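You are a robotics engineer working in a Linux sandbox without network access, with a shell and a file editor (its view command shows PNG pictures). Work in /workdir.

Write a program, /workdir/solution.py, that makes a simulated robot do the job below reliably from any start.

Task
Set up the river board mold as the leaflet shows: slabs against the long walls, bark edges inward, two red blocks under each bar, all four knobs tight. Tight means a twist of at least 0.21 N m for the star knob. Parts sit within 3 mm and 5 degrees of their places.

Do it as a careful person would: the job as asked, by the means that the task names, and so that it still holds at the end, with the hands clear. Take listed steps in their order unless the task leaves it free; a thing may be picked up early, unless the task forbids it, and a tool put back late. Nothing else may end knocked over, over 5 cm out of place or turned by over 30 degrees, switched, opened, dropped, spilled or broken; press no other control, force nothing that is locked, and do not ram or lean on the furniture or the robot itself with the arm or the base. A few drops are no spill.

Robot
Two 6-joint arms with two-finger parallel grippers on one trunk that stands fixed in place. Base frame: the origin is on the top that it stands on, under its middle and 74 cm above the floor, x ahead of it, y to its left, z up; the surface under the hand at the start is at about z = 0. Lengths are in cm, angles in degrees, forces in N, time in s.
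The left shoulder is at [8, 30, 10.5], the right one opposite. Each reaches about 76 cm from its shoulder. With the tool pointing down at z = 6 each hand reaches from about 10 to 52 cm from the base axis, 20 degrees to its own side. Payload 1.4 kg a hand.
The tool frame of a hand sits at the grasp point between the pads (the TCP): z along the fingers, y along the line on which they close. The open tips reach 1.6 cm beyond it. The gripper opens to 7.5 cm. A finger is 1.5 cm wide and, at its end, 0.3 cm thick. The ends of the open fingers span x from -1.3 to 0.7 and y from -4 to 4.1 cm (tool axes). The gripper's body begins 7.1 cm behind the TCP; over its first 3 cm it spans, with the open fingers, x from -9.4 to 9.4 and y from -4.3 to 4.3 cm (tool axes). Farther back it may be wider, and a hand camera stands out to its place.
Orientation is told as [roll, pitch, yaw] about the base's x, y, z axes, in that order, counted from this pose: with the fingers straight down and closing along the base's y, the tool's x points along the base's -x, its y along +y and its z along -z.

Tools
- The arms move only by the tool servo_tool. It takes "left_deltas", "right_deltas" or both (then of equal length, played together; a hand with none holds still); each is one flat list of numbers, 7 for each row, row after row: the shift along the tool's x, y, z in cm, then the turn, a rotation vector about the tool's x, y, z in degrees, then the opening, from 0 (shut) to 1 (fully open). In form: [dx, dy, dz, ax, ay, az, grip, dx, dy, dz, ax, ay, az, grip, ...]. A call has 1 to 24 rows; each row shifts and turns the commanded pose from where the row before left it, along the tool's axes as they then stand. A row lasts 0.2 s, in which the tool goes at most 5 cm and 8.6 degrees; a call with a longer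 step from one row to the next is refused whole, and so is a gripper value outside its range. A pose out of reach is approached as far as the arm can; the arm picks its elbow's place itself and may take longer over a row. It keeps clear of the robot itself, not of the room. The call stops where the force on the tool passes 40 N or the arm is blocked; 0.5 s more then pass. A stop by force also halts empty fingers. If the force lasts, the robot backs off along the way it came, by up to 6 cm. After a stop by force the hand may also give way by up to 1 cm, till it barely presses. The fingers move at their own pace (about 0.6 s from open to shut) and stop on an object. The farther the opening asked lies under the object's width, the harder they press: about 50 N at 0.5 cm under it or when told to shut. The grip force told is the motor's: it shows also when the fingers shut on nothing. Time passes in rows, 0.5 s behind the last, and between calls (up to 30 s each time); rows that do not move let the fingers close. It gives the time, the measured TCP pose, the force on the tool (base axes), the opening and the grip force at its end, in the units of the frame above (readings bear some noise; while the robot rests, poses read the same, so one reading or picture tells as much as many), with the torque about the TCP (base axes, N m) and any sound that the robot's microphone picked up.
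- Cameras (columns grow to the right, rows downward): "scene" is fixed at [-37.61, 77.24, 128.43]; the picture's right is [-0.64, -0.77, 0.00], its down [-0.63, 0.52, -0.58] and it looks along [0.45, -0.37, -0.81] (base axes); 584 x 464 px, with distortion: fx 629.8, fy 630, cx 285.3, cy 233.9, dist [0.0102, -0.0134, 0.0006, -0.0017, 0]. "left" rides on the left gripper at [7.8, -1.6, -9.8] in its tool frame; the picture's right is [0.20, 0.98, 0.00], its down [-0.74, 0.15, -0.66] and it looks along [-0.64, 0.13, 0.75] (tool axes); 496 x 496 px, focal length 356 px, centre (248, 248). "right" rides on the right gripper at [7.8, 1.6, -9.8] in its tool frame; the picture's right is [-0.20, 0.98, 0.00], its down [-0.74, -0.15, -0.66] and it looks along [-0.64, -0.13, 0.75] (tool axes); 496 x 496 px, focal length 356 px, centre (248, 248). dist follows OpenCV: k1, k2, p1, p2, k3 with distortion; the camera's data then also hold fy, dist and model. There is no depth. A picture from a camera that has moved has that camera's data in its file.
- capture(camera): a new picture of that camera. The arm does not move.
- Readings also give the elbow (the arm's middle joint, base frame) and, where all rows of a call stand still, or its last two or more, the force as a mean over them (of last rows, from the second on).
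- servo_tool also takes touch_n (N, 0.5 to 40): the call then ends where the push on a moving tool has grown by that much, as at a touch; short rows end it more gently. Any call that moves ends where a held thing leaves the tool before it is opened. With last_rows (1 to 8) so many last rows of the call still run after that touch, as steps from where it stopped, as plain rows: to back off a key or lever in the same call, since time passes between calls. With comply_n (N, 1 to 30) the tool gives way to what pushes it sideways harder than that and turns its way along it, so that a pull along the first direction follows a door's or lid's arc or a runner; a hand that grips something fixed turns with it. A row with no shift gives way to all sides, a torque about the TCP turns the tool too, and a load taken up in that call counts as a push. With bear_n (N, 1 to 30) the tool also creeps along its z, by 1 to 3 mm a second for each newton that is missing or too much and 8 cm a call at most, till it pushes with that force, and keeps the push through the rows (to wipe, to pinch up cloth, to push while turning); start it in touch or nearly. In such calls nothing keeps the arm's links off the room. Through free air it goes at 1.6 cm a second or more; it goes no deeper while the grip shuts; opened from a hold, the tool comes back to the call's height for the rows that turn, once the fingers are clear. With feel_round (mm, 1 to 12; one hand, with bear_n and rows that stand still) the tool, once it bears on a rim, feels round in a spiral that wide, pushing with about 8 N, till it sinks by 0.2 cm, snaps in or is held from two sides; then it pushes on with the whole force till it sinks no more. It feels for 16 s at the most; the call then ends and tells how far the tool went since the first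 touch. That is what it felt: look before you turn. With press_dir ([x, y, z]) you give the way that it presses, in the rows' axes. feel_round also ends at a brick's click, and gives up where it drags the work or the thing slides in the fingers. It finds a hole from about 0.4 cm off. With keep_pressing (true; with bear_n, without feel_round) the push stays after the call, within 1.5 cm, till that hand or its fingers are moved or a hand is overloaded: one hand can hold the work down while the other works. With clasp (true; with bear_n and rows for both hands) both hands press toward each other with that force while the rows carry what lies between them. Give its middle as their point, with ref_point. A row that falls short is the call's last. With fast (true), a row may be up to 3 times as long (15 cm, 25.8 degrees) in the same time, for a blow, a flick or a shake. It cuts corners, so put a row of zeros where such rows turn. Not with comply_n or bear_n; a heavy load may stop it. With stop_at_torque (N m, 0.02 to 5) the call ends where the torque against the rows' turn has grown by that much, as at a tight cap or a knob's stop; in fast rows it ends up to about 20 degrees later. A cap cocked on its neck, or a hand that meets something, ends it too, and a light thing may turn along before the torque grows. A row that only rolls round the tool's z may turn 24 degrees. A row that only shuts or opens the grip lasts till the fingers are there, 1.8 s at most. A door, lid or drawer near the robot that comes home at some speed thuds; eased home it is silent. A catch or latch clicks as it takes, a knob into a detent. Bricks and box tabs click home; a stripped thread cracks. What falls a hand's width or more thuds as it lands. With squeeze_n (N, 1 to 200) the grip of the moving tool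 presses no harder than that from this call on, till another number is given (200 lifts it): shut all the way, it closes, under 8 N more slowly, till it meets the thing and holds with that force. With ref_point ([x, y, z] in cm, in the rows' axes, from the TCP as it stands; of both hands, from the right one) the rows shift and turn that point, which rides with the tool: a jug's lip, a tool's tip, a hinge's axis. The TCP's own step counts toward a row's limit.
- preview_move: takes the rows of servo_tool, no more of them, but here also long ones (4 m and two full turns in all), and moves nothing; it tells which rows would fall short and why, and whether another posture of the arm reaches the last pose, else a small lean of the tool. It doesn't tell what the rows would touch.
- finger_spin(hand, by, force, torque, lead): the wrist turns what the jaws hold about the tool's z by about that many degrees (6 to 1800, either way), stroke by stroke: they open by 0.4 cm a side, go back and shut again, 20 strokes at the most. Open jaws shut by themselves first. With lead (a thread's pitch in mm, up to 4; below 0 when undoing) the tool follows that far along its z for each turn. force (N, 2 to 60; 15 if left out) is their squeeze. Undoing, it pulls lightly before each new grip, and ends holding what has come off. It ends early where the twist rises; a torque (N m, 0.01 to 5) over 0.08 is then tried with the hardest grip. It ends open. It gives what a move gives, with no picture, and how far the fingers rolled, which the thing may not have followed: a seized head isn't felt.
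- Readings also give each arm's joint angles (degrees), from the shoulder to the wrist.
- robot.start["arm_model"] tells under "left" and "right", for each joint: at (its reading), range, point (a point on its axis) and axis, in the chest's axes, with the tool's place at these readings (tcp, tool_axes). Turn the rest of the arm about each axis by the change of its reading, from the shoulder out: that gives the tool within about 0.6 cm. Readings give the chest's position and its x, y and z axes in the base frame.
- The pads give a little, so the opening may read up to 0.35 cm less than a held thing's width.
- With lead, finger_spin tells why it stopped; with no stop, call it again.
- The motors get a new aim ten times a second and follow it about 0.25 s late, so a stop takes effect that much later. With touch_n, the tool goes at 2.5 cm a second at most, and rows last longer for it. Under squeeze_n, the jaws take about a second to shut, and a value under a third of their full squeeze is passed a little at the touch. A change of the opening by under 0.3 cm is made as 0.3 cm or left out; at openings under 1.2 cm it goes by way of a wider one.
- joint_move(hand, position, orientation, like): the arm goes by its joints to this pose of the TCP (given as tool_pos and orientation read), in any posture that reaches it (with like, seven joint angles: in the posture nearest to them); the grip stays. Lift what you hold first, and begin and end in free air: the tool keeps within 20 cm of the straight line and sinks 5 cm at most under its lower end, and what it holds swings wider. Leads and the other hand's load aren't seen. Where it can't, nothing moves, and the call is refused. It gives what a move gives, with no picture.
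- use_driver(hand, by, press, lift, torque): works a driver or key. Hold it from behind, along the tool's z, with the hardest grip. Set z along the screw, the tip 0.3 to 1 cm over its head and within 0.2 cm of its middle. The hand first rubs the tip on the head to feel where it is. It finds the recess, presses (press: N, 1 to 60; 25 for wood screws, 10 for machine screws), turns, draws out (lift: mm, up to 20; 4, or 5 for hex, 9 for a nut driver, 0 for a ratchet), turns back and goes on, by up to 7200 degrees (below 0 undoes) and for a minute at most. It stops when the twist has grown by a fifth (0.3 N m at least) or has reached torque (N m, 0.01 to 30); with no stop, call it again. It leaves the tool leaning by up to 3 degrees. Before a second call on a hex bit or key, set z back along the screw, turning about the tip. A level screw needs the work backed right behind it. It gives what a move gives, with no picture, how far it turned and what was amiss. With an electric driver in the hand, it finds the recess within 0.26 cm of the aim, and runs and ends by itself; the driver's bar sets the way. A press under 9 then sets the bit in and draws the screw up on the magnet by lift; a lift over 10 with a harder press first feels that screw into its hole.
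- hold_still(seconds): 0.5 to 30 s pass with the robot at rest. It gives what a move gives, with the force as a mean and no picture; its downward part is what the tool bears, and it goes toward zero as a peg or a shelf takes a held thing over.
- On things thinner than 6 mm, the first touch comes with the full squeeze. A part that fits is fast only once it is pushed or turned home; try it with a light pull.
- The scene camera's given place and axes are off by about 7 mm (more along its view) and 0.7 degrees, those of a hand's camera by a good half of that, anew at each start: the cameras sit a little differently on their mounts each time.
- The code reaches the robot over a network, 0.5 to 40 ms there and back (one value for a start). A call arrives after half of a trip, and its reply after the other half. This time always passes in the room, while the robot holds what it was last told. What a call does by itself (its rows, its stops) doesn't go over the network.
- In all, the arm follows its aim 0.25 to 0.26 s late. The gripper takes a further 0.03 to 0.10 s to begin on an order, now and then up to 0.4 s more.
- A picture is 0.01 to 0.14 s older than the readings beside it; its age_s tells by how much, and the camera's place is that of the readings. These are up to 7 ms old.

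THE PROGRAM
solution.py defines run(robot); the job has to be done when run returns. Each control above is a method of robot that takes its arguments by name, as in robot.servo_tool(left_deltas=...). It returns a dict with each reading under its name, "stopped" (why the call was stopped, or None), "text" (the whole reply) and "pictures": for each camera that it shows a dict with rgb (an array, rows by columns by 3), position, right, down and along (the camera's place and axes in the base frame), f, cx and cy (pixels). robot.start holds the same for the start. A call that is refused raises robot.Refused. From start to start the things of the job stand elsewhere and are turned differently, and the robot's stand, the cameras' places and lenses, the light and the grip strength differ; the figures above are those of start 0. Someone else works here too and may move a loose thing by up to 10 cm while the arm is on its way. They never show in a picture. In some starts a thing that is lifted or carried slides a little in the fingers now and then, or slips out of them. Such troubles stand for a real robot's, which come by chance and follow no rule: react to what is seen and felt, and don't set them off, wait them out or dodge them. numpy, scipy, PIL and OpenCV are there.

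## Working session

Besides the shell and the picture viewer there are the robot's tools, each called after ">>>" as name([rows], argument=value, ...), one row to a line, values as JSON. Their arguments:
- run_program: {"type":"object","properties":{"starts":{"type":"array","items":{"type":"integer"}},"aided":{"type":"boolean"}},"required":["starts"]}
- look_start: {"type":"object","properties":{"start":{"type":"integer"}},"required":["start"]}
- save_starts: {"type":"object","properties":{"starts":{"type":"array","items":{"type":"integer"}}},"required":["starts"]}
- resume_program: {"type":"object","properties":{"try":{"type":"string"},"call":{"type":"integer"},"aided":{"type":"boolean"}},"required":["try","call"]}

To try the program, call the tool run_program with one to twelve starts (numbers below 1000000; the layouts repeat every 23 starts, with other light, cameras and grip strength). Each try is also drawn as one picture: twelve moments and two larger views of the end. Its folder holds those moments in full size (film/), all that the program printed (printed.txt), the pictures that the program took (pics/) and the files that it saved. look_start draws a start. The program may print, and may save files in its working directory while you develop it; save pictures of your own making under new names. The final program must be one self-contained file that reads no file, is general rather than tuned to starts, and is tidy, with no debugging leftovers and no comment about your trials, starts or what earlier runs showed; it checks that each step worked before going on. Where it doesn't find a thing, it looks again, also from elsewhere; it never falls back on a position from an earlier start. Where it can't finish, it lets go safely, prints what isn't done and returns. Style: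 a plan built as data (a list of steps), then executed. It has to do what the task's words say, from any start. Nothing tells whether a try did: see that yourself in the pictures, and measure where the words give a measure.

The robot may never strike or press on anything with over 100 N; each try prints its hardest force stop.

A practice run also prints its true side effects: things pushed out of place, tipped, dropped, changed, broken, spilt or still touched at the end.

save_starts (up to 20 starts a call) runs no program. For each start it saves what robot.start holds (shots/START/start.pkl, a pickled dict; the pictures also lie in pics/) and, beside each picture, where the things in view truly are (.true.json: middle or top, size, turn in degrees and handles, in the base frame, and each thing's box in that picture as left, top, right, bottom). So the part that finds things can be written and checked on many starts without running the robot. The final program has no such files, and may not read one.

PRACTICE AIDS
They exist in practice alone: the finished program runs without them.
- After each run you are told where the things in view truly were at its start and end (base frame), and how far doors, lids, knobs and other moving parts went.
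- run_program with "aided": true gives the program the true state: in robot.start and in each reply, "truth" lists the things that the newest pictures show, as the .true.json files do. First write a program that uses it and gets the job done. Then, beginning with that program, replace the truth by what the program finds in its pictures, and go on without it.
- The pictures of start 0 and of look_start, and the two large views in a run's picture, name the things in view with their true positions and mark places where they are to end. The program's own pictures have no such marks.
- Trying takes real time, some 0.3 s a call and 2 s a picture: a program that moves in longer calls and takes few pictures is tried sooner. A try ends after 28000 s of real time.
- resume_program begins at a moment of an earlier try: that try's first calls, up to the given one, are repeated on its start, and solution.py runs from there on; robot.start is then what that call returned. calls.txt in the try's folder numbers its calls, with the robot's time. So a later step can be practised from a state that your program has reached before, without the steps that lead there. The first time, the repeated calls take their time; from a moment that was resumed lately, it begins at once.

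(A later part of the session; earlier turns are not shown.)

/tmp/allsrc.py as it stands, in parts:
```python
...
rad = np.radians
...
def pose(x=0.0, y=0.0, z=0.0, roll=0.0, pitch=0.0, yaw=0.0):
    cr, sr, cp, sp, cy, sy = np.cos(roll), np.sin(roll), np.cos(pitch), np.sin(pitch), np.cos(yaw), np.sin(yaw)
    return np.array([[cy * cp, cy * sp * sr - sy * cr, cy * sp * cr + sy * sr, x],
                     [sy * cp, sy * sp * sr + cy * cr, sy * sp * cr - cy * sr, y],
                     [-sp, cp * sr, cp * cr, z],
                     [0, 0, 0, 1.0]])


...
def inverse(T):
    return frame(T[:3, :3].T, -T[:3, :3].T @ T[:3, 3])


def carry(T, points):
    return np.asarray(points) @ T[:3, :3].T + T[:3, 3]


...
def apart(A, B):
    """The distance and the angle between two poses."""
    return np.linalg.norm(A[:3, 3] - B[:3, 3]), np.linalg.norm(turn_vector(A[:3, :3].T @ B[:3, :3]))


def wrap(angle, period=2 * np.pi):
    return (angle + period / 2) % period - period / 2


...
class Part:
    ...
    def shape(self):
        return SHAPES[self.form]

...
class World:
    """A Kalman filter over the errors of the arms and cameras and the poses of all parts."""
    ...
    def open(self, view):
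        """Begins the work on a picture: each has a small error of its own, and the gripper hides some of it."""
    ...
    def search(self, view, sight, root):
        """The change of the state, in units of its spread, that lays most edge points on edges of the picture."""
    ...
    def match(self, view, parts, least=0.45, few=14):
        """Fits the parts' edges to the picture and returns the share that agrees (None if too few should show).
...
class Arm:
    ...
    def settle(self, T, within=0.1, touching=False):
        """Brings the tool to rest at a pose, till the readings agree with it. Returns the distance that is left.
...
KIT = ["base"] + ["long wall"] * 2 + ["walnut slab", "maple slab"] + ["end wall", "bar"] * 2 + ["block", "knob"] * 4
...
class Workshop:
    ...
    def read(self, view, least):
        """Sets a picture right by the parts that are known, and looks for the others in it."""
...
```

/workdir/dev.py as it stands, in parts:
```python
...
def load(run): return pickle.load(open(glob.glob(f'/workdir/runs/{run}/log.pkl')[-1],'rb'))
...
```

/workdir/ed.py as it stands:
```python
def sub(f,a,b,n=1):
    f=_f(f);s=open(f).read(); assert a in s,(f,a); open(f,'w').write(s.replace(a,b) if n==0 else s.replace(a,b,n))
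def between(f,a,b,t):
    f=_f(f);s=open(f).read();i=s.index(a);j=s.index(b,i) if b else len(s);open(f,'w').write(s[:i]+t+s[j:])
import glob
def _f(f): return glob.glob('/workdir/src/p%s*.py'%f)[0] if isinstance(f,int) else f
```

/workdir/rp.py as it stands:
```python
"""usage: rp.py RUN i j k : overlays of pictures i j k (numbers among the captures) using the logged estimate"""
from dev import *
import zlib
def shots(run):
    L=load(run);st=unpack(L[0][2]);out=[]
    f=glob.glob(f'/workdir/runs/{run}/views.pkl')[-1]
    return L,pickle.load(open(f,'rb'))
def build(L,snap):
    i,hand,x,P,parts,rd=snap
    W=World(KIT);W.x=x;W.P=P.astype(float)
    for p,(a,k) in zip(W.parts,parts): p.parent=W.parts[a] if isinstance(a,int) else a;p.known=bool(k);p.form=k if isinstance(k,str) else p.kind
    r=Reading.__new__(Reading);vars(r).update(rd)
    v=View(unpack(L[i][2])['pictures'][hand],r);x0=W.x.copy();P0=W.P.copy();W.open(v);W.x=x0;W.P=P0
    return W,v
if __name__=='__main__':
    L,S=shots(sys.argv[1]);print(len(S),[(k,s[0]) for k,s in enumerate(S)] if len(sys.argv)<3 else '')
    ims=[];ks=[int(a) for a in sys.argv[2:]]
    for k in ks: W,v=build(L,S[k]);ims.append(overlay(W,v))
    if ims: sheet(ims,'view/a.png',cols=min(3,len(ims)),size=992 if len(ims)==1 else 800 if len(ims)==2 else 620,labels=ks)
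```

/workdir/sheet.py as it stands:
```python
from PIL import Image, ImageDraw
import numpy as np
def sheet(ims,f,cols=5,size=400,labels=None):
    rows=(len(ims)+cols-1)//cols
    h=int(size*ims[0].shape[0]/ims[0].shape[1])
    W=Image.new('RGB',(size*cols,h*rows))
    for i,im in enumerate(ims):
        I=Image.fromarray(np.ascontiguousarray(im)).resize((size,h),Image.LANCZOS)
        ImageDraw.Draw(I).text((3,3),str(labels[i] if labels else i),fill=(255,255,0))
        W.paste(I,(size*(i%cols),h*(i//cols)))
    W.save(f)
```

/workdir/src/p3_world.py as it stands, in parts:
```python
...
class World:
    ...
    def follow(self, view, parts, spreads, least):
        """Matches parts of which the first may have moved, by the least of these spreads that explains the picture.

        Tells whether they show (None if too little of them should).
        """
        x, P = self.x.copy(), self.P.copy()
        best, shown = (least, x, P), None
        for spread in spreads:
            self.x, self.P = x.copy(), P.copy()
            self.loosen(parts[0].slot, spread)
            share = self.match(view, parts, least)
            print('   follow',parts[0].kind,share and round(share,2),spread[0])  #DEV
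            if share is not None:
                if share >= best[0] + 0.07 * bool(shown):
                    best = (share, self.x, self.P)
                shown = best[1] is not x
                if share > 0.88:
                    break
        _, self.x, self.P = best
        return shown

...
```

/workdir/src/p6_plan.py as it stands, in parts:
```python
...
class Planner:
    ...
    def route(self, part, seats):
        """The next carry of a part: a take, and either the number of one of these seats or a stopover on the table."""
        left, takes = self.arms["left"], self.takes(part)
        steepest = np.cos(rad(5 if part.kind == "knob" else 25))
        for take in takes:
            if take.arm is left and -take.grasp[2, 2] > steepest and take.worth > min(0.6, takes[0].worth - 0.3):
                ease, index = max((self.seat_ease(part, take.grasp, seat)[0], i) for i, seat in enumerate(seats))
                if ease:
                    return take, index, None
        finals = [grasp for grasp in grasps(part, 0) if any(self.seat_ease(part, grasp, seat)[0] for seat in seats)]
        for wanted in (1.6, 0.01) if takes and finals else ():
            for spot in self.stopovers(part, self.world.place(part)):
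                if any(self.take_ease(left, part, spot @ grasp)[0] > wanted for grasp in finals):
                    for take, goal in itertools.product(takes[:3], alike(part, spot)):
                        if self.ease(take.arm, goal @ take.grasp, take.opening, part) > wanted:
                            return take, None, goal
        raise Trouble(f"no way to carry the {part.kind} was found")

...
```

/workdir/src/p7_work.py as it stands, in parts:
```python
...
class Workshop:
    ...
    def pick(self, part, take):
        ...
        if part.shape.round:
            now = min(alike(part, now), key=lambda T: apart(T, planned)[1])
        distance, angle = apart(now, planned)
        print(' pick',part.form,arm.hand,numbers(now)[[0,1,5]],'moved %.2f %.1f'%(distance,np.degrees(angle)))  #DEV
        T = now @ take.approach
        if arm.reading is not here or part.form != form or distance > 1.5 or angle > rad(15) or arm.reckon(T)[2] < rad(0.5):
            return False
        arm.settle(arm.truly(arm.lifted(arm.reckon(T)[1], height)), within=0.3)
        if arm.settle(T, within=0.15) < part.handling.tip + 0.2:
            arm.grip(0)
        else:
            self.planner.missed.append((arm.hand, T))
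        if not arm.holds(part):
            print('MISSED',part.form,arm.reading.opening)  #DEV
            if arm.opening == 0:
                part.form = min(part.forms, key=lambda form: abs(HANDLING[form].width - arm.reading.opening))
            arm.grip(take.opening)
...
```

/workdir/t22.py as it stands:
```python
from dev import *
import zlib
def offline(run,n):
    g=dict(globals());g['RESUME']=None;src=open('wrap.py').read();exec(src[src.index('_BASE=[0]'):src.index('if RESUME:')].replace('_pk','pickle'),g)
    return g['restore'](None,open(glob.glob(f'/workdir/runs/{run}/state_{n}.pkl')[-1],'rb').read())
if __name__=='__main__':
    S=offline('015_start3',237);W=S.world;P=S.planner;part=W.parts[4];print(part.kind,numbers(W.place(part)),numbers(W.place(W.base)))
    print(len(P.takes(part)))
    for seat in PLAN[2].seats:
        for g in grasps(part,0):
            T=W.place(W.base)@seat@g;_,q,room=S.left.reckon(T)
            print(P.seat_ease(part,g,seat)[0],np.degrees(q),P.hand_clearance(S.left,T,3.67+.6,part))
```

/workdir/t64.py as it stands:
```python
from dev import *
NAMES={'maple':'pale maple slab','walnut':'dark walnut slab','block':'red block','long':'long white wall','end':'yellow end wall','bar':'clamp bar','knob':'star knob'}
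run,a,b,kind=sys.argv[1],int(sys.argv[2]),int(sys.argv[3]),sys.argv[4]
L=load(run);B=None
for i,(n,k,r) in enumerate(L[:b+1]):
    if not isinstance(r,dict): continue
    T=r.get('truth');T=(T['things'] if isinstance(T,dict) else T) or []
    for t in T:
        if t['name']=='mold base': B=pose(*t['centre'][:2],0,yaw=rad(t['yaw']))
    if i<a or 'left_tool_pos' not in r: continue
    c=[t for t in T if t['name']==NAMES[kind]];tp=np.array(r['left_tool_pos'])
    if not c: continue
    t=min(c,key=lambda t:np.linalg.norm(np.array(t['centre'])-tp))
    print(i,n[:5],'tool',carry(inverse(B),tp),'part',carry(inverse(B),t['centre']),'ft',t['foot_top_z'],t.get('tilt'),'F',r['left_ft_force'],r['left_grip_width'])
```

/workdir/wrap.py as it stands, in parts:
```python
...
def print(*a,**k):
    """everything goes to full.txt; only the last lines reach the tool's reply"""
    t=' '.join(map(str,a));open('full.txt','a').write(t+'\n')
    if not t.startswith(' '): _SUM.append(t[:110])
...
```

```bash
cd /workdir && python3 t64.py 035_start80 272 286 maple; python3 t64.py 035_start100 256 268 maple; python3 rp.py 035_start80 62 63
```

```text
272 servo tool [27.47 -2.89  2.22] part [25.99 -2.09  0.9 ] ft [0.0, 1.8] 0 F [1.9, -1.7, 1.8] 3.63
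273 servo tool [27.17 -3.17  3.66] part [25.8 -2.4  2.3] ft [1.2, 3.3] 1 F [0.6, 0.9, -2.8] 3.63
275 servo tool [ 1.11 -2.38 12.98] part [ 0.78 -2.17 11.9 ] ft [10.9, 12.8] 1 F [3.1, -0.9, 0.3] 3.59
276 servo tool [ 0.18 -2.6   9.1 ] part [-0.12 -2.41  8.  ] ft [7.0, 9.0] 1 F [0.6, -0.7, 0.6] 3.59
278 servo tool [ 0.05 -2.62  8.33] part [-0.42 -2.32  7.3 ] ft [5.8, 8.7] 3 F [0.1, 0.9, 0.5] 3.59
279 servo tool [-0.01 -2.57  8.19] part [-0.42 -2.32  7.1 ] ft [5.6, 8.6] 3 F [2.6, 0.0, -0.7] 3.59
280 servo tool [-0.04 -2.58  8.19] part [-0.42 -2.32  7.1 ] ft [5.6, 8.6] 3 F [0.4, 0.4, -1.6] 3.59
281 servo tool [ 0.01 -2.52  8.39] part [-0.52 -2.22  7.3 ] ft [5.8, 8.7] 3 F [1.7, 0.9, -0.6] 3.59
283 servo tool [ 0.24 -2.47  7.23] part [-0.32 -2.21  6.2 ] ft [4.7, 7.7] 3 F [0.1, -0.5, 0.1] 3.59
284 servo tool [ 0.66 -2.6   7.18] part [ 0.08 -2.3   6.1 ] ft [4.6, 7.6] 3 F [-0.6, 1.0, -1.9] 3.59
285 servo tool [ 0.66 -2.5   5.85] part [ 0.08 -2.2   4.8 ] ft [3.3, 6.3] 3 F [0.2, 1.0, 1.1] 3.59
257 servo tool [ 0.2  -2.76  8.97] part [-0.02 -2.3   8.  ] ft [7.0, 9.0] 1 F [2.3, -1.4, 0.7] 3.6
259 servo tool [ 0.01 -2.77  8.1 ] part [-0.31 -2.19  7.2 ] ft [5.6, 8.8] 4 F [0.6, 0.7, 0.3] 3.6
260 servo tool [-0.22 -2.74  8.12] part [-0.41 -2.18  7.2 ] ft [5.6, 8.8] 4 F [-0.8, -0.6, -2.1] 3.6
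261 servo tool [-0.12 -2.81  8.14] part [-0.42 -2.28  7.2 ] ft [5.6, 8.8] 4 F [-0.1, 1.3, -1.1] 3.6
262 servo tool [-0.16 -2.74  8.28] part [-0.41 -2.18  7.3 ] ft [5.7, 8.9] 4 F [-0.5, -0.1, -1.6] 3.6
264 servo tool [-0.05 -2.74  7.2 ] part [-0.41 -2.18  6.3 ] ft [4.7, 7.9] 4 F [0.6, 0.5, -0.6] 3.6
265 servo tool [-0.16 -2.78  7.06] part [-0.41 -2.18  6.1 ] ft [4.5, 7.7] 4 F [-1.0, 1.3, -0.7] 3.6
266 servo tool [ 0.42 -2.88  7.04] part [ 0.08 -2.31  6.1 ] ft [4.5, 7.7] 4 F [-0.5, 2.4, -2.5] 3.6
267 servo tool [ 0.38 -2.81  5.68] part [ 0.08 -2.31  4.7 ] ft [3.2, 6.3] 4 F [0.7, -1.1, 0.2] 3.6
153 
```

View /workdir/view/a.png

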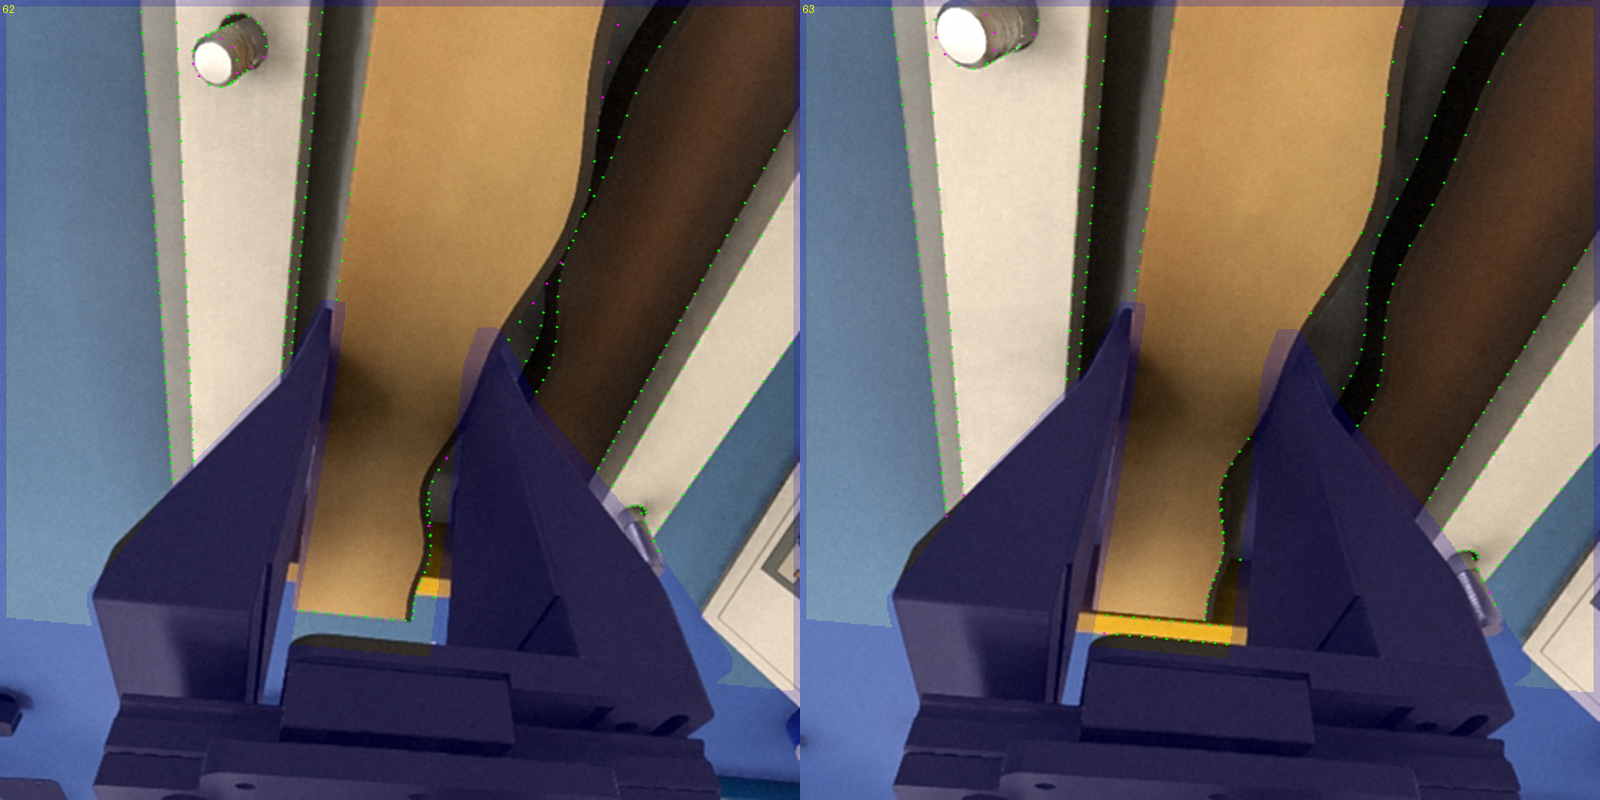

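```bash
cd /workdir && cat > t65.py <<'E'
"""held parts: cases where the wider spread was tried; true in-hand change beside the estimated one"""
from dev import *
import re
NM={'maple slab':'pale maple slab','walnut slab':'dark walnut slab','block':'red block','long wall':'long white wall','end wall':'yellow end wall','bar':'clamp bar','knob':'star knob'}
num=lambda s:np.array([float(v) for v in re.findall(r'-?\d+\.?\d*',s)])
for run in sorted(g[5:] for a in sys.argv[1:] for g in glob.glob('runs/'+a)):
    L=load(run);caps=[i for i,l in enumerate(L) if l[0]=='capture'];lines=open(f'runs/{run}/full.txt').read().split('\n')
    def inhand(pic,kind):
        i=caps[pic];r=L[i][2];h=L[i][1]['camera'];j=i
        while not(isinstance(L[j][2],dict) and h+'_tool_pos' in L[j][2]): j-=1
        tool=pose(*L[j][2][h+'_tool_pos'],*rad(L[j][2][h+'_orientation']))
        T=r.get('truth');T=(T['things'] if isinstance(T,dict) else T) or []
        c=[carry(inverse(tool),t['centre']) for t in T if t['name']==NM[kind]]
        return min(c,key=np.linalg.norm) if c else np.full(3,np.nan)
    last=None
    for n,l in enumerate(lines):
        if l.startswith('    [pic'): pic=int(num(l)[0]);F=[]
        elif l.startswith('   follow'): m=re.match(r'   follow (.*) (\S+) (\S+)$',l);kind=m[1];F.append(m[2])
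        elif l.startswith(' pick'): last=None
        elif l.startswith('   held'):
            v=num(l)[:6]
            if last is not None and len(F)>1:
                d=v-last[0];d[5]=wrap(d[5],360)
                print(run[4:],pic,kind,F,'est',d,'true',inhand(pic,kind)-inhand(last[1],kind))
            last=(v,pic)
E
python3 t65.py '034_*' '035_*' | cut -c6-170 | awk 'length>0' | grep -v "est \[-\?0\. \+-\?0\. \+-\?0\. \+-\?0\. \+-\?0\. \+-\?0\. *\]" | head -60; python3 t65.py '035_*' | wc -l
```

```text
58 31 long wall ['0.86', '0.85', '0.85'] est [ 0.    0.    0.    0.    0.   -0.01] true [ 0.   -0.02 -0.  ]
59 32 long wall ['0.86', '0.85', '0.85'] est [ 0.    0.    0.   -0.01 -0.01  0.  ] true [ 0.04 -0.12 -0.06]
59 36 end wall ['0.84', '1.0'] est [ 0.01  0.03  0.08  0.13 -1.71 -0.2 ] true [ 0.19 -0.43  0.51]
59 40 end wall ['0.81', '0.91'] est [ 0.08 -0.01  0.06  0.15 -3.9   0.03] true [ 0.07 -0.07  0.04]
59 52 end wall ['0.85', '0.95'] est [ 0.05  0.06  0.08  0.2  -0.95 -0.21] true [-0.08 -0.03  0.04]
59 80 block ['0.79', '0.97'] est [-0.09  0.04  0.04 -0.36  4.61  0.04] true [0.62 0.5  0.75]
59 89 block ['0.8', '0.97'] est [-0.11  0.04  0.16  0.15 -0.86  0.01] true [-0.15  0.07 -0.01]
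60 23 long wall ['0.85', '0.86', '0.86'] est [ 0.    0.    0.    0.   -0.01 -0.01] true [-0.02 -0.02 -0.06]
60 29 long wall ['0.78', '0.77', '0.71'] est [ 0.03  0.02 -0.02  0.68  0.25 -0.05] true [-0.59  0.23  0.13]
60 30 long wall ['0.83', '0.83', '0.83'] est [ 0.    0.    0.    0.   -0.01  0.01] true [ 0.08 -0.01  0.03]
60 31 long wall ['0.78', '0.81', '0.8'] est [0.   0.   0.   0.   0.   0.01] true [-0.1  -0.02 -0.06]
60 37 end wall ['0.63', '0.82', '0.74'] est [ 0.05 -0.08 -0.18  0.7   0.31 -0.11] true [-0.24  0.03 -0.05]
60 38 end wall ['0.78', '0.82', '0.77'] est [ 0.    0.    0.    0.   -0.03  0.01] true [ 0.04 -0.02  0.04]
60 39 end wall ['0.86', '0.88'] est [ 0.    0.    0.   -0.01 -0.03  0.01] true [-0.06  0.01 -0.1 ]
60 40 end wall ['0.86', '0.9'] est [ 0.    0.    0.    0.   -0.01  0.01] true [ 0.2  -0.    0.04]
60 41 end wall ['0.78', '0.82', '0.88'] est [-0.03  0.04 -0.13 -0.44 -2.11  0.53] true [0.01 0.07 0.06]
60 47 end wall ['0.83', '0.84', '0.88'] est [ 0.   -0.05 -0.13  0.58 -0.93 -0.14] true [ 0.19 -0.43 -0.12]
60 48 end wall ['0.83', '0.77', '0.85'] est [0.   0.   0.   0.   0.   0.01] true [ 0.   -0.02  0.07]
60 53 end wall ['0.86', '0.84', '0.88'] est [0.   0.   0.   0.   0.01 0.  ] true [ 0.03 -0.02 -0.09]
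60 55 end wall ['0.77', '0.9'] est [ 0.15 -0.09  0.03 -1.05 -0.84 -0.62] true [-0.26  0.03  0.03]
60 57 end wall ['0.86', '0.85', '0.9'] est [0.   0.   0.   0.   0.01 0.  ] true [ 0.03 -0.06  0.05]
60 58 end wall ['0.85', '0.91'] est [0.   0.   0.   0.   0.01 0.  ] true [-0.03 -0.02 -0.06]
60 59 end wall ['0.85', '0.94'] est [ 0.06 -0.05  0.09 -0.31 -0.85 -0.21] true [-0.03 -0.01  0.04]
60 68 end wall ['0.81', '0.86', '0.95'] est [ 0.06  0.01 -0.23 -0.11 -1.65 -0.29] true [-0.22 -0.33  0.32]
60 102 block ['0.57', '1.0'] est [0.   0.   0.   0.01 0.   0.  ] true [0.04 0.01 0.  ]
60 103 block ['0.62', '0.85', '0.87'] est [0.   0.   0.   0.01 0.01 0.  ] true [ 0.02 -0.01  0.06]
60 123 bar ['0.8', '0.85', '0.95'] est [ 0.39  0.02 -0.15  0.35  1.03  0.13] true [ 0.11  0.09 -0.06]
60 151 knob ['0.84', '0.85', '0.85'] est [0.   0.   0.   0.   0.   0.01] true [-0.08 -0.03 -0.02]
61 32 long wall ['0.87', '0.86', '0.87'] est [ 0.03 -0.09 -0.07 -0.73  0.04  0.07] true [-0.9  -0.28 -0.03]
61 33 long wall ['0.84', '0.83', '0.84'] est [ 0.    0.    0.    0.   -0.01  0.  ] true [-0.   -0.14  0.02]
61 39 end wall ['0.86', '0.91'] est [-0.01  0.    0.   -0.01  0.   -0.02] true [-0.02  0.05 -0.01]
61 124 knob ['0.79', '0.94'] est [ 0.    0.    0.   -0.01  0.01  0.  ] true [-0.08 -0.04 -0.04]
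62 30 long wall ['0.87', '0.89'] est [ 0.    0.    0.   -0.01  0.    0.  ] true [ 0.08 -0.11 -0.12]
62 31 long wall ['0.78', '0.86', '0.87'] est [0.09 0.   0.   0.62 0.02 0.04] true [-0.06 -0.14 -0.01]
62 63 maple slab ['0.65', '0.74', '0.76'] est [ 0.27  0.01  0.1  -0.32 -0.12  0.23] true [1.34 0.57 0.14]
62 64 maple slab ['0.62', '0.95'] est [ 0.63 -0.11 -0.19 -0.06  0.56 -0.54] true [-0.02  0.   -0.06]
62 78 block ['0.88', '0.88'] est [0.   0.   0.   0.01 0.   0.  ] true [-0.06 -0.    0.01]
62 84 block ['0.83', '0.94'] est [ 0.    0.    0.    0.   -0.01  0.  ] true [ 0.05  0.06 -0.06]
62 103 block ['0.84', '0.88'] est [0.   0.   0.01 0.   0.   0.  ] true [-0.05  0.02 -0.01]
62 122 bar ['0.87', '0.91'] est [ 0.   -0.05 -0.09  1.18 -0.51 -0.09] true [-0.12  0.58  0.11]
62 127 bar ['0.86', '0.89'] est [0.   0.   0.   0.   0.01 0.  ] true [-0.02 -0.01  0.02]
62 128 bar ['0.79', '0.81', '0.83'] est [0.   0.   0.   0.01 0.   0.01] true [0.   0.02 0.  ]
62 129 bar ['0.87', '0.86', '0.81'] est [ 0.    0.   -0.01  0.    0.    0.  ] true [-0.02  0.01  0.03]
62 130 bar ['0.88', '0.87', '0.88'] est [0.   0.   0.   0.   0.   0.01] true [ 0.02 -0.    0.01]
63 31 long wall ['0.83', '0.89'] est [ 0.    0.    0.    0.   -0.01  0.  ] true [ 0.02 -0.06  0.01]
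63 77 block ['0.77', '1.0'] est [ 0.    0.    0.   -0.01  0.    0.  ] true [-0.04  0.08 -0.01]
63 82 block ['0.83', '1.0'] est [ 0.11  0.07 -0.1   0.57 -4.56 -0.01] true [-0.05 -0.1  -0.01]
65 61 maple slab ['0.47', '0.83', '0.95'] est [-0.1   0.05 -0.52  0.17 -1.11  0.7 ] true [ 0.74  0.79 -0.39]
65 72 block ['0.84', '0.82', '0.97'] est [ 0.    0.    0.    0.   -0.01  0.  ] true [-0.05  0.07  0.05]
65 73 block ['0.87', '0.77', '0.91'] est [0.   0.   0.   0.01 0.   0.  ] true [-0.03 -0.02 -0.  ]
65 74 block ['0.72', '0.74', '0.85'] est [-0.01  0.    0.    0.    0.    0.  ] true [-0.01 -0.01 -0.  ]
65 130 knob ['0.48', '0.78', '0.76'] est [ 0.22 -0.02 -0.01 -1.29 -1.04  2.16] true [ 0.36 -1.32  0.54]
65 131 knob ['0.79', '0.88', '0.87'] est [ 0.    0.    0.    0.   -0.01  0.  ] true [ 0.01 -0.04  0.03]
66 23 long wall ['0.84', '0.85', '0.85'] est [ 0.    0.    0.   -0.01  0.    0.  ] true [ 0.04  0.01 -0.07]
66 56 maple slab ['0.86', '0.87', '0.88'] est [-0.06 -0.01 -0.09  0.39 -0.73  0.39] true [0.04 0.17 0.23]
66 107 knob ['0.85', '0.89'] est [0.   0.   0.   0.   0.01 0.  ] true [-0.1   0.04  0.  ]
66 112 knob ['0.82', '0.83', '0.84'] est [ 0.    0.    0.   -0.01  0.01  0.  ] true [-0.06  0.02 -0.  ]
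66 115 knob ['0.76', '0.81', '0.81'] est [0.   0.   0.   0.   0.01 0.  ] true [0.21 0.1  0.03]
66 121 knob ['0.8', '0.81', '0.81'] est [0.   0.   0.   0.   0.01 0.  ] true [-0.14 -0.03  0.06]
66 130 knob ['0.79', '0.77', '0.73'] est [0.   0.   0.   0.   0.   0.01] true [0.24 0.11 0.02]
126
```

```bash
cd /workdir && python3 t64.py 035_start74 552 565 block | cut -c1-150; grep -E "held|laid|checkpoint|INSPECT" runs/035_start74/full.txt | awk '/checkpoint 5[0-9][0-9]/{c++} c>=1' | head -24 | cut -c1-120; cat t53.py | head -30
```

```text
552 servo tool [-6.15  3.93  6.  ] part [-6.16  4.22  4.7 ] ft [4.0, 5.3] 3 F [0.0, 1.9, 1.7] 2.18
554 servo tool [-6.11  3.96  6.03] part [-6.16  4.22  4.7 ] ft [4.0, 5.3] 3 F [2.7, 1.2, 2.3] 2.18
555 servo tool [-6.14  3.95  6.02] part [-6.16  4.22  4.7 ] ft [4.0, 5.3] 3 F [1.1, 0.7, 2.4] 2.18
556 servo tool [-6.12  3.95  6.01] part [-6.16  4.22  4.7 ] ft [4.0, 5.3] 3 F [1.1, 1.0, 1.8] 2.18
557 servo tool [-6.13  3.94  6.01] part [-6.16  4.22  4.6 ] ft [4.0, 5.3] 3 F [-0.1, 1.3, 3.2] 2.18
558 servo tool [-6.12  3.94  5.99] part [-6.16  4.22  4.6 ] ft [4.0, 5.3] 3 F [-1.4, -0.2, 3.4] 2.18
559 servo tool [-6.11  3.95  6.  ] part [-6.16  4.22  4.6 ] ft [4.0, 5.3] 3 F [1.5, 1.8, 3.6] 2.18
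560 servo tool [-6.14  3.93  6.  ] part [-6.16  4.22  4.7 ] ft [4.0, 5.3] 3 F [1.5, 1.7, 5.4] 2.18
562 servo tool [-6.14  3.93  5.99] part [-6.16  4.22  4.6 ] ft [4.0, 5.3] 2 F [-0.6, 0.0, 1.5] 2.27
563 servo tool [-6.22  3.89  5.99] part [-5.86  4.21  4.6 ] ft [4.0, 5.2] 0 F [0.4, 0.4, 3.7] 5.57
564 servo tool [-6.    3.06  7.52] part [-5.86  4.21  4.6 ] ft [4.0, 5.2] 0 F [0.5, -0.5, -0.8] 5.57
565 servo tool [-6.02  3.18  9.66] part [-5.86  4.21  4.6 ] ft [4.0, 5.2] 0 F [0.2, -0.7, -1.3] 7.48
 == checkpoint 517  t=671
   held [-0.19  0.06 -1.79 23.1   1.79 90.24] 2.18
   held [-0.36 -0.01 -1.66 23.93  1.5  90.17] 2.18
   held [-0.36 -0.01 -1.66 23.93  1.5  90.17] 2.18
   held [-0.36 -0.01 -1.66 23.94  1.5  90.17] 2.18
   held [-0.36 -0.01 -1.66 23.94  1.5  90.17] 2.18
   held [-0.36 -0.01 -1.66 23.94  1.5  90.17] 2.18
  laid [ 0.97 -1.57  2.12] ('true', array([ 1.57, -3.17,  1.2 ]))
 INSPECT block [-0.12 -3.29  0.09] [0.12 3.29 0.09] ('true', array([-1.43, -3.07,  0.2 ]))
 == checkpoint 566 trouble t=717
 == checkpoint 568  t=719
   held [  0.17   0.    -2.06  -0.16  -1.81 -30.  ] 2.18
   held [ 0.26  0.02 -1.94  0.3  -2.43  0.01] 2.18
   held [ 0.26  0.02 -1.94  0.3  -2.43  0.01] 2.18
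   held [ 0.26  0.02 -1.94  0.3  -2.43  0.01] 2.18
   held [ 0.26  0.02 -1.94  0.3  -2.43  0.01] 2.18
  laid [-0.    0.23  0.74] ('true', array([ 0.92, -0.43,  0.2 ]))
 INSPECT block [-0.1   0.5   0.12] [0.1  0.5  0.12] ('true', array([-0.08, -0.39,  0.2 ]))
 == checkpoint 609  t=776
   held [ 0.12  0.02 -1.94 -0.93 -0.53 89.99] 2.18
   held [ 0.12  0.02 -1.94 -0.93 -0.53 89.99] 2.18
   held [ 0.12  0.02 -1.94 -0.93 -0.53 89.99] 2.18
   held [ 0.12  0.02 -1.94 -0.93 -0.52 89.99] 2.18
  laid [ 0.7  -0.36  1.3 ] ('true', array([-0.36, -1.11,  1.2 ]))
"""what happens at the release of blocks"""
from t22 import *
from t50 import things
R=[]
for f in sorted(glob.glob('runs/034_*')+glob.glob('runs/030_*')):
    L=load(f[5:])
    for i,(n,k,r) in enumerate(L):
        if n=='servo_tool' and k.get('squeeze_n')==4 and 'left_deltas' in k and k['left_deltas'][-1]==0 and 2.0<r['left_grip_width']<2.45 and 5<r['left_tool_pos'][2]<6.4:
            j=max(a for a in range(i) if L[a][0]=='servo_tool');seq=[L[a][2] for a in(j,i,i+1,i+2)]
            tp=np.array([s['left_tool_pos'] for s in seq]);B=[]
            for s in seq:
                c=[t['centre'] for t in things(s) if t['name']=='red block' and t['centre'][2]>4]
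                c=min(c,key=lambda c:np.linalg.norm(c-tp[0])) if c else None
                B.append(c if c is not None and np.linalg.norm((c-tp[0])[:2])<2.5 else [np.nan]*3)
            B=np.array(B)
            if np.isnan(B[0,0]): continue
            T=pose(0,0,0,*rad(seq[0]['left_orientation']));a=heading(T);M=pose(yaw=a)[:3,:3]
            R.append((f[-2:],i,seq[0]['left_orientation'][1],seq[0]['left_ft_force'][2],B[0,2],10*np.diff(tp,axis=0)@M,10*np.diff(B,axis=0)@M,seq[2]['left_grip_width']))
for r in R:
    tot=np.nansum(r[6][:,:2],0)
    if np.linalg.norm(tot)>1.3: print(r[0],r[1],'p%.0f F%.0f z%.1f'%r[2:5],'hand',*r[5].round(1),'block',*r[6][:,:2].round(1),r[7])
print(len(R));D=np.array([r[6][:,:2] for r in R]);print('rms',np.sqrt(np.nanmean(D**2,0)));H=np.array([r[5] for r in R]);print('hand rms',np.sqrt(np.mean(H**2,0)),H.mean(0))
for lo,hi in((4.5,4.65),(4.65,4.75),(4.75,5)):
    m=np.array([lo<r[4]<hi for r in R]);print(lo,m.sum(),np.sqrt(np.mean(np.nansum(D[m],1)**2,0)))
```

```bash
cd /workdir && cat > t66.py <<'E'
import glob,re,sys,numpy as np,collections
num=lambda s:np.array([float(v) for v in re.findall(r'-?\d+\.?\d*',s)])
D=collections.defaultdict(list)
for a in sys.argv[1:]:
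  for f in glob.glob(f'runs/{a}/full.txt'):
    for seg in open(f).read().split(' == checkpoint'):
        if ' pick ' not in seg: continue
        s=seg[seg.rindex(' pick '):];m=re.search(r'   held (.*)',s)
        if not m or 'align' not in s: continue
        kind=re.match(r' pick (.*) (left|right)',s)[1];v=num(m[1]);tilt=np.hypot(v[3],v[4])
        ins=re.search(r' INSPECT \D*\[(.*?)\]',s);off=np.hypot(*num(ins[1])[:2]) if ins and kind=='block' else np.nan
        D[kind.replace('maple ','').replace('walnut ',''),0 if tilt<7 else 12 if tilt<17 else 22].append((s.count('  sweep'),'Trouble' in s and 'left the t' not in s,off))
for k in sorted(D):
    A=np.array(D[k],float);print(k,len(A),'sweeps %.2f  with any %.2f  max %d  troubles %d'%(A[:,0].mean(),(A[:,0]>0).mean(),A[:,0].max(),A[:,1].sum()),'off %.2f'%np.sqrt(np.nanmean(A[:,2]**2)) if k[0]=='block' else '')
E
python3 t66.py '030_*' '034_*' '035_*'; echo; python3 t66.py '035_*'
```

```text
('bar', 0) 57 sweeps 0.39  with any 0.23  max 8  troubles 1 
('bar', 12) 16 sweeps 0.75  with any 0.56  max 3  troubles 0 
('block', 0) 147 sweeps 0.00  with any 0.00  max 0  troubles 18 off 1.24
('block', 12) 9 sweeps 0.00  with any 0.00  max 0  troubles 3 off 1.84
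('block', 22) 23 sweeps 0.00  with any 0.00  max 0  troubles 12 off 2.26
('end wall', 0) 45 sweeps 0.80  with any 0.29  max 8  troubles 2 
('end wall', 12) 17 sweeps 0.76  with any 0.35  max 4  troubles 0 
('end wall', 22) 12 sweeps 1.42  with any 0.67  max 4  troubles 0 
('knob', 0) 149 sweeps 0.51  with any 0.38  max 5  troubles 6 
('long wall', 0) 73 sweeps 0.51  with any 0.29  max 8  troubles 3 
('long wall', 12) 2 sweeps 0.00  with any 0.00  max 0  troubles 0 
('slab', 0) 71 sweeps 0.00  with any 0.00  max 0  troubles 2 
('slab', 12) 3 sweeps 0.00  with any 0.00  max 0  troubles 0 

('bar', 0) 21 sweeps 0.10  with any 0.10  max 1  troubles 0 
('bar', 12) 3 sweeps 0.33  with any 0.33  max 1  troubles 0 
('block', 0) 47 sweeps 0.00  with any 0.00  max 0  troubles 2 off 1.13
('block', 12) 2 sweeps 0.00  with any 0.00  max 0  troubles 0 off 0.82
('block', 22) 7 sweeps 0.00  with any 0.00  max 0  troubles 4 off 2.85
('end wall', 0) 13 sweeps 0.08  with any 0.08  max 1  troubles 0 
('end wall', 12) 8 sweeps 0.38  with any 0.12  max 3  troubles 0 
('end wall', 22) 3 sweeps 0.67  with any 0.33  max 2  troubles 0 
('knob', 0) 48 sweeps 0.42  with any 0.35  max 2  troubles 0 
('long wall', 0) 24 sweeps 0.88  with any 0.38  max 8  troubles 1 
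('long wall', 12) 1 sweeps 0.00  with any 0.00  max 0  troubles 0 
('slab', 0) 25 sweeps 0.00  with any 0.00  max 0  troubles 2 
('slab', 12) 1 sweeps 0.00  with any 0.00  max 0  troubles 0 
```

```bash
cd /workdir && python3 - <<'E'
from ed import *
sub(6,'''rad(5 if part.kind == "knob" else 25)''','''rad(5 if part.shape.round else 25)''')
sub(3,"best[0] + 0.07 * bool(shown)","best[0] + 0.12 * bool(shown)")
sub(7,"if arm.settle(T, within=0.15) <","if arm.settle(T, within=0.18) <")
E
awk '/long wall does not go in/{exit} {print}' runs/035_start74/full.txt | tac | awk '/ pick /{print; exit} {print}' | tac | grep -vE "settle|follow" | cut -c1-130 | head -50; grep "checkpoint" runs/035_start74/full.txt | head -5
```

```text
 pick long wall left [21.61 49.9   0.06] moved 0.08 0.1
   excess 1.3
    [pic 24]
   held [-0.05  0.01 -2.38  0.13 -0.09  0.07] 2.58
    [pic 25]
   held [-0.05  0.01 -2.38  0.13 -0.09  0.07] 2.58
    [pic 26]
   held [-0.05  0.01 -2.38  0.13 -0.09  0.07] 2.58
  align [-0.28 -2.3  -0.53] [0.28 2.46 0.63]
    [pic 27]
   held [-0.06  0.01 -2.38  0.13 -0.08  0.05] 2.58
  align [ 0.66 -2.46  0.72] [0.66 2.52 0.8 ]
    [pic 28]
   held [-0.06  0.01 -2.38  0.13 -0.08  0.05] 2.58
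  align [-0.19  0.17  0.76] [0.19 0.19 0.82]
  sink 4.50 [ 0.17 -0.36 53.74] [ 0.17  0.4  53.82] [0.1 0.2 3.8]
  sink 4.47 [ 0.29 -0.22 53.73] [ 0.29  0.25 53.81] [-0.4  0.1  3.2]
    [pic 29]
   held [-0.06  0.01 -2.38  0.13 -0.08  0.05] 2.58
  align [-0.43 -0.61  0.52] [0.43 0.63 0.6 ]
  sweep [-2.18  2.47 54.32]
  sink 4.50 [-1.24  3.05 54.05] [ 1.24  3.07 54.33] [-0.5  0.1  2.8]
    [pic 30]
   held [-0.06  0.01 -2.38  0.13 -0.08  0.05] 2.58
  align [0.05 0.79 0.18] [0.05 0.98 0.27]
  sweep [-2.25 -0.72 54.36]
  sink 4.50 [-1.96  0.12 54.45] [ 1.96  0.15 54.8 ] [-0.7  0.5  1.6]
    [pic 31]
   held [-0.06  0.01 -2.38  0.13 -0.08  0.05] 2.58
  align [-0.4  -1.04  0.02] [0.4  1.18 0.13]
  sweep [ 1.2   3.35 53.97]
  sink 4.50 [ 0.34  3.64 53.94] [ 0.34  3.71 53.98] [ 0.7 -0.3  3.2]
    [pic 32]
   held [-0.06  0.01 -2.38  0.13 -0.08  0.05] 2.58
  align [0.61 0.25 0.75] [0.61 0.27 0.86]
  sweep [ 0.18  3.31 54.27]
  sink 4.50 [-0.06  2.84 54.14] [ 0.06  2.87 54.2 ] [-0.4  0.4  2.5]
    [pic 33]
   held [-0.06  0.01 -2.38  0.13 -0.08  0.05] 2.58
  align [-0.07 -0.27 -0.7 ] [0.07 0.3  0.76]
  sweep [ 2.23  1.97 53.98]
  sink 4.50 [ 0.59  2.46 53.8 ] [ 0.59  2.49 53.8 ] [ 0.4 -0.7  2.6]
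    [pic 34]
   held [-0.06  0.01 -2.38  0.13 -0.08  0.05] 2.58
  align [-0.09  0.18 -1.29] [0.09 0.28 1.52]
  sweep [-1.52  2.56 53.68]
  sink 4.50 [-0.84  2.62 53.5 ] [ 0.84  2.66 53.67] [ 1.4 -1.   2.4]
    [pic 35]
   held [-0.06  0.01 -2.38  0.13 -0.08  0.05] 2.58
  align [0.04 0.21 0.93] [0.05 0.25 1.24]
 == checkpoint 54  t=86
 == checkpoint 148 trouble t=245
 == checkpoint 158  t=256
 == checkpoint 243  t=358
 == checkpoint 281  t=400
```

```bash
cd /workdir && python3 t64.py 035_start74 62 100 long | cut -c1-130 | awk 'NR%2==0' | head -18; python3 rp.py 035_start74 28 29
```

```text
64 servo tool [ 0.3   7.23 11.79] part [ 0.05  7.1  11.  ] ft [9.5, 12.6] 0 F [2.4, 0.2, -0.1] 2.58
67 servo tool [0.33 6.91 9.98] part [0.04 6.8  9.2 ] ft [7.7, 10.8] 1 F [-1.1, 1.0, -2.4] 2.58
69 servo tool [ 0.38  7.11 10.24] part [0.04 7.   9.5 ] ft [8.0, 11.0] 1 F [0.1, 1.1, -1.7] 2.58
72 servo tool [ 0.34  7.32 10.25] part [0.05 7.1  9.5 ] ft [8.0, 11.0] 0 F [-1.3, -0.3, -2.1] 2.58
74 servo tool [ 0.39  7.31 10.26] part [0.05 7.2  9.5 ] ft [8.0, 11.0] 0 F [0.3, -0.4, -2.4] 2.58
77 servo tool [ 0.28  7.74 10.52] part [0.17 7.6  9.8 ] ft [8.3, 11.3] 0 F [-3.5, -0.4, -2.7] 2.58
79 servo tool [ 0.23  7.59 10.42] part [0.06 7.5  9.7 ] ft [8.2, 11.2] 0 F [-0.3, -0.9, -1.5] 2.58
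82 servo tool [0.26 7.53 9.83] part [0.06 7.4  9.1 ] ft [7.6, 10.6] 0 F [-0.3, 0.3, 4.4] 2.58
84 servo tool [0.33 7.55 9.8 ] part [0.06 7.4  9.1 ] ft [7.6, 10.6] 0 F [1.7, 0.5, 5.6] 2.58
86 servo tool [0.27 7.52 9.82] part [0.06 7.4  9.1 ] ft [7.6, 10.6] 1 F [0.1, 0.2, 3.8] 2.58
88 servo tool [ 0.18  7.39 10.2 ] part [0.05 7.3  9.4 ] ft [7.9, 11.0] 0 F [-2.7, 0.0, -3.5] 2.58
91 servo tool [0.77 7.75 9.85] part [0.37 7.59 9.1 ] ft [7.6, 10.7] 1 F [-0.6, 1.1, 0.6] 2.58
93 servo tool [0.18 7.91 9.85] part [-0.13  7.71  9.2 ] ft [7.6, 10.7] 1 F [-0.5, 0.1, 2.8] 2.58
95 servo tool [ 0.21  7.69 10.22] part [0.06 7.5  9.4 ] ft [7.9, 10.9] 0 F [-2.4, -0.8, -3.6] 2.58
97 servo tool [ 0.26  7.69 10.36] part [0.06 7.5  9.5 ] ft [8.0, 11.1] 0 F [0.1, -1.1, -2.4] 2.58
100 servo tool [0.03 7.49 9.88] part [-0.34  7.42  9.1 ] ft [7.6, 10.7] 1 F [-3.0, 0.9, -1.6] 2.58
175 
```

View /workdir/view/a.png

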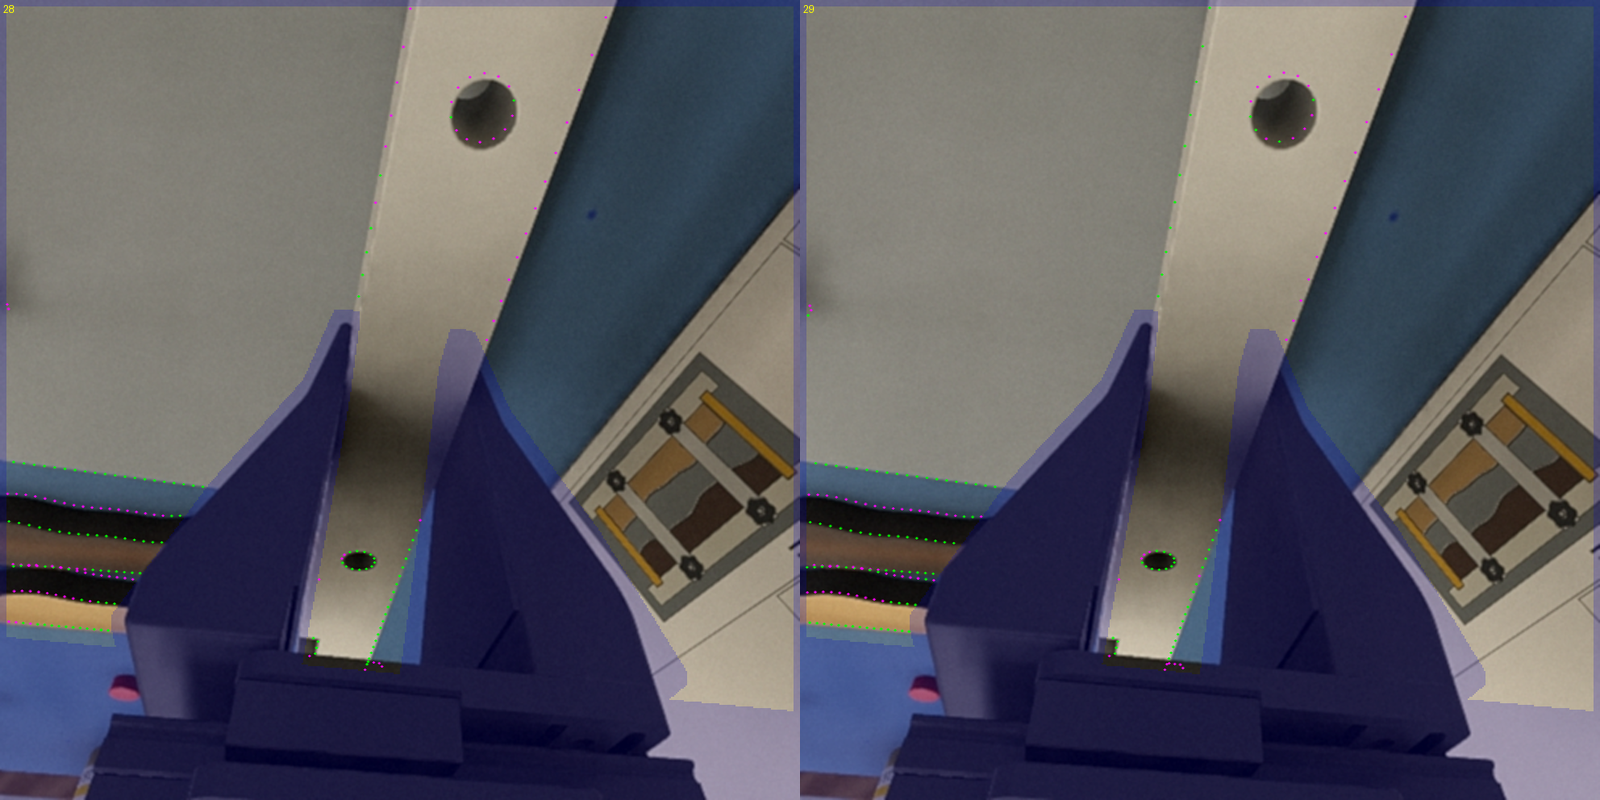

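```bash
cd /workdir && cat > t67.py <<'E'
from dev import *
W=World(KIT);g=W.glance;R=[]
for f in sorted(glob.glob('runs/035_*/views.pkl')):
    V=pickle.load(open(f,'rb'))
    for a,b in zip(V[24:],V[25:]):
        if a[1]!='left' or b[1]!='left': continue
        d,an=apart(a[5]['tool'],b[5]['tool'])
        sa,sb=(np.sqrt(np.diag(v[3])[g]) for v in(a,b))
        R.append(np.r_[d,np.degrees(an),a[2][g],b[2][g],sa,sb,a[5]['tool'][2,3]])
R=np.array(R);k=np.r_[10,10,10,57.3,57.3,57.3]
for lo,hi,am in((0,.6,5),(.6,2.5,5),(2.5,6,8),(6,15,20),(15,99,360)):
    m=(R[:,0]>lo)&(R[:,0]<=hi)&(R[:,1]<am);A,B=R[m,2:8],R[m,8:14]
    print(lo,hi,m.sum(),'rms',np.sqrt((A**2).mean(0))*k,'diff',np.sqrt(((A-B)**2).mean(0))*k,'corr',(A*B).mean(0)/np.sqrt((A**2).mean(0)*(B**2).mean(0)))
print('post sd',np.median(R[:,14:20],0)*k)
E
python3 t67.py
```

```text
0 0.6 281 rms [0.53 0.38 0.37 0.08 0.13 0.1 ] diff [0.53 0.36 0.27 0.06 0.07 0.11] corr [0.47 0.52 0.72 0.75 0.84 0.31]
0.6 2.5 454 rms [0.43 0.35 0.47 0.09 0.13 0.08] diff [0.42 0.37 0.48 0.08 0.1  0.1 ] corr [0.45 0.4  0.24 0.54 0.69 0.19]
2.5 6 161 rms [0.43 0.33 0.33 0.1  0.12 0.08] diff [0.43 0.35 0.44 0.09 0.09 0.08] corr [ 0.45  0.46 -0.02  0.48  0.68  0.45]
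6 15 72 rms [0.4  0.43 0.28 0.09 0.09 0.1 ] diff [0.46 0.69 0.43 0.08 0.09 0.17] corr [ 0.29 -0.17  0.45  0.57  0.35 -0.61]
15 99 356 rms [0.27 0.28 0.22 0.05 0.08 0.06] diff [0.52 0.42 0.46 0.1  0.16 0.1 ] corr [-0.02  0.02  0.11 -0.04 -0.03  0.01]
post sd [0.68 0.68 0.5  0.21 0.24 0.2 ]
```

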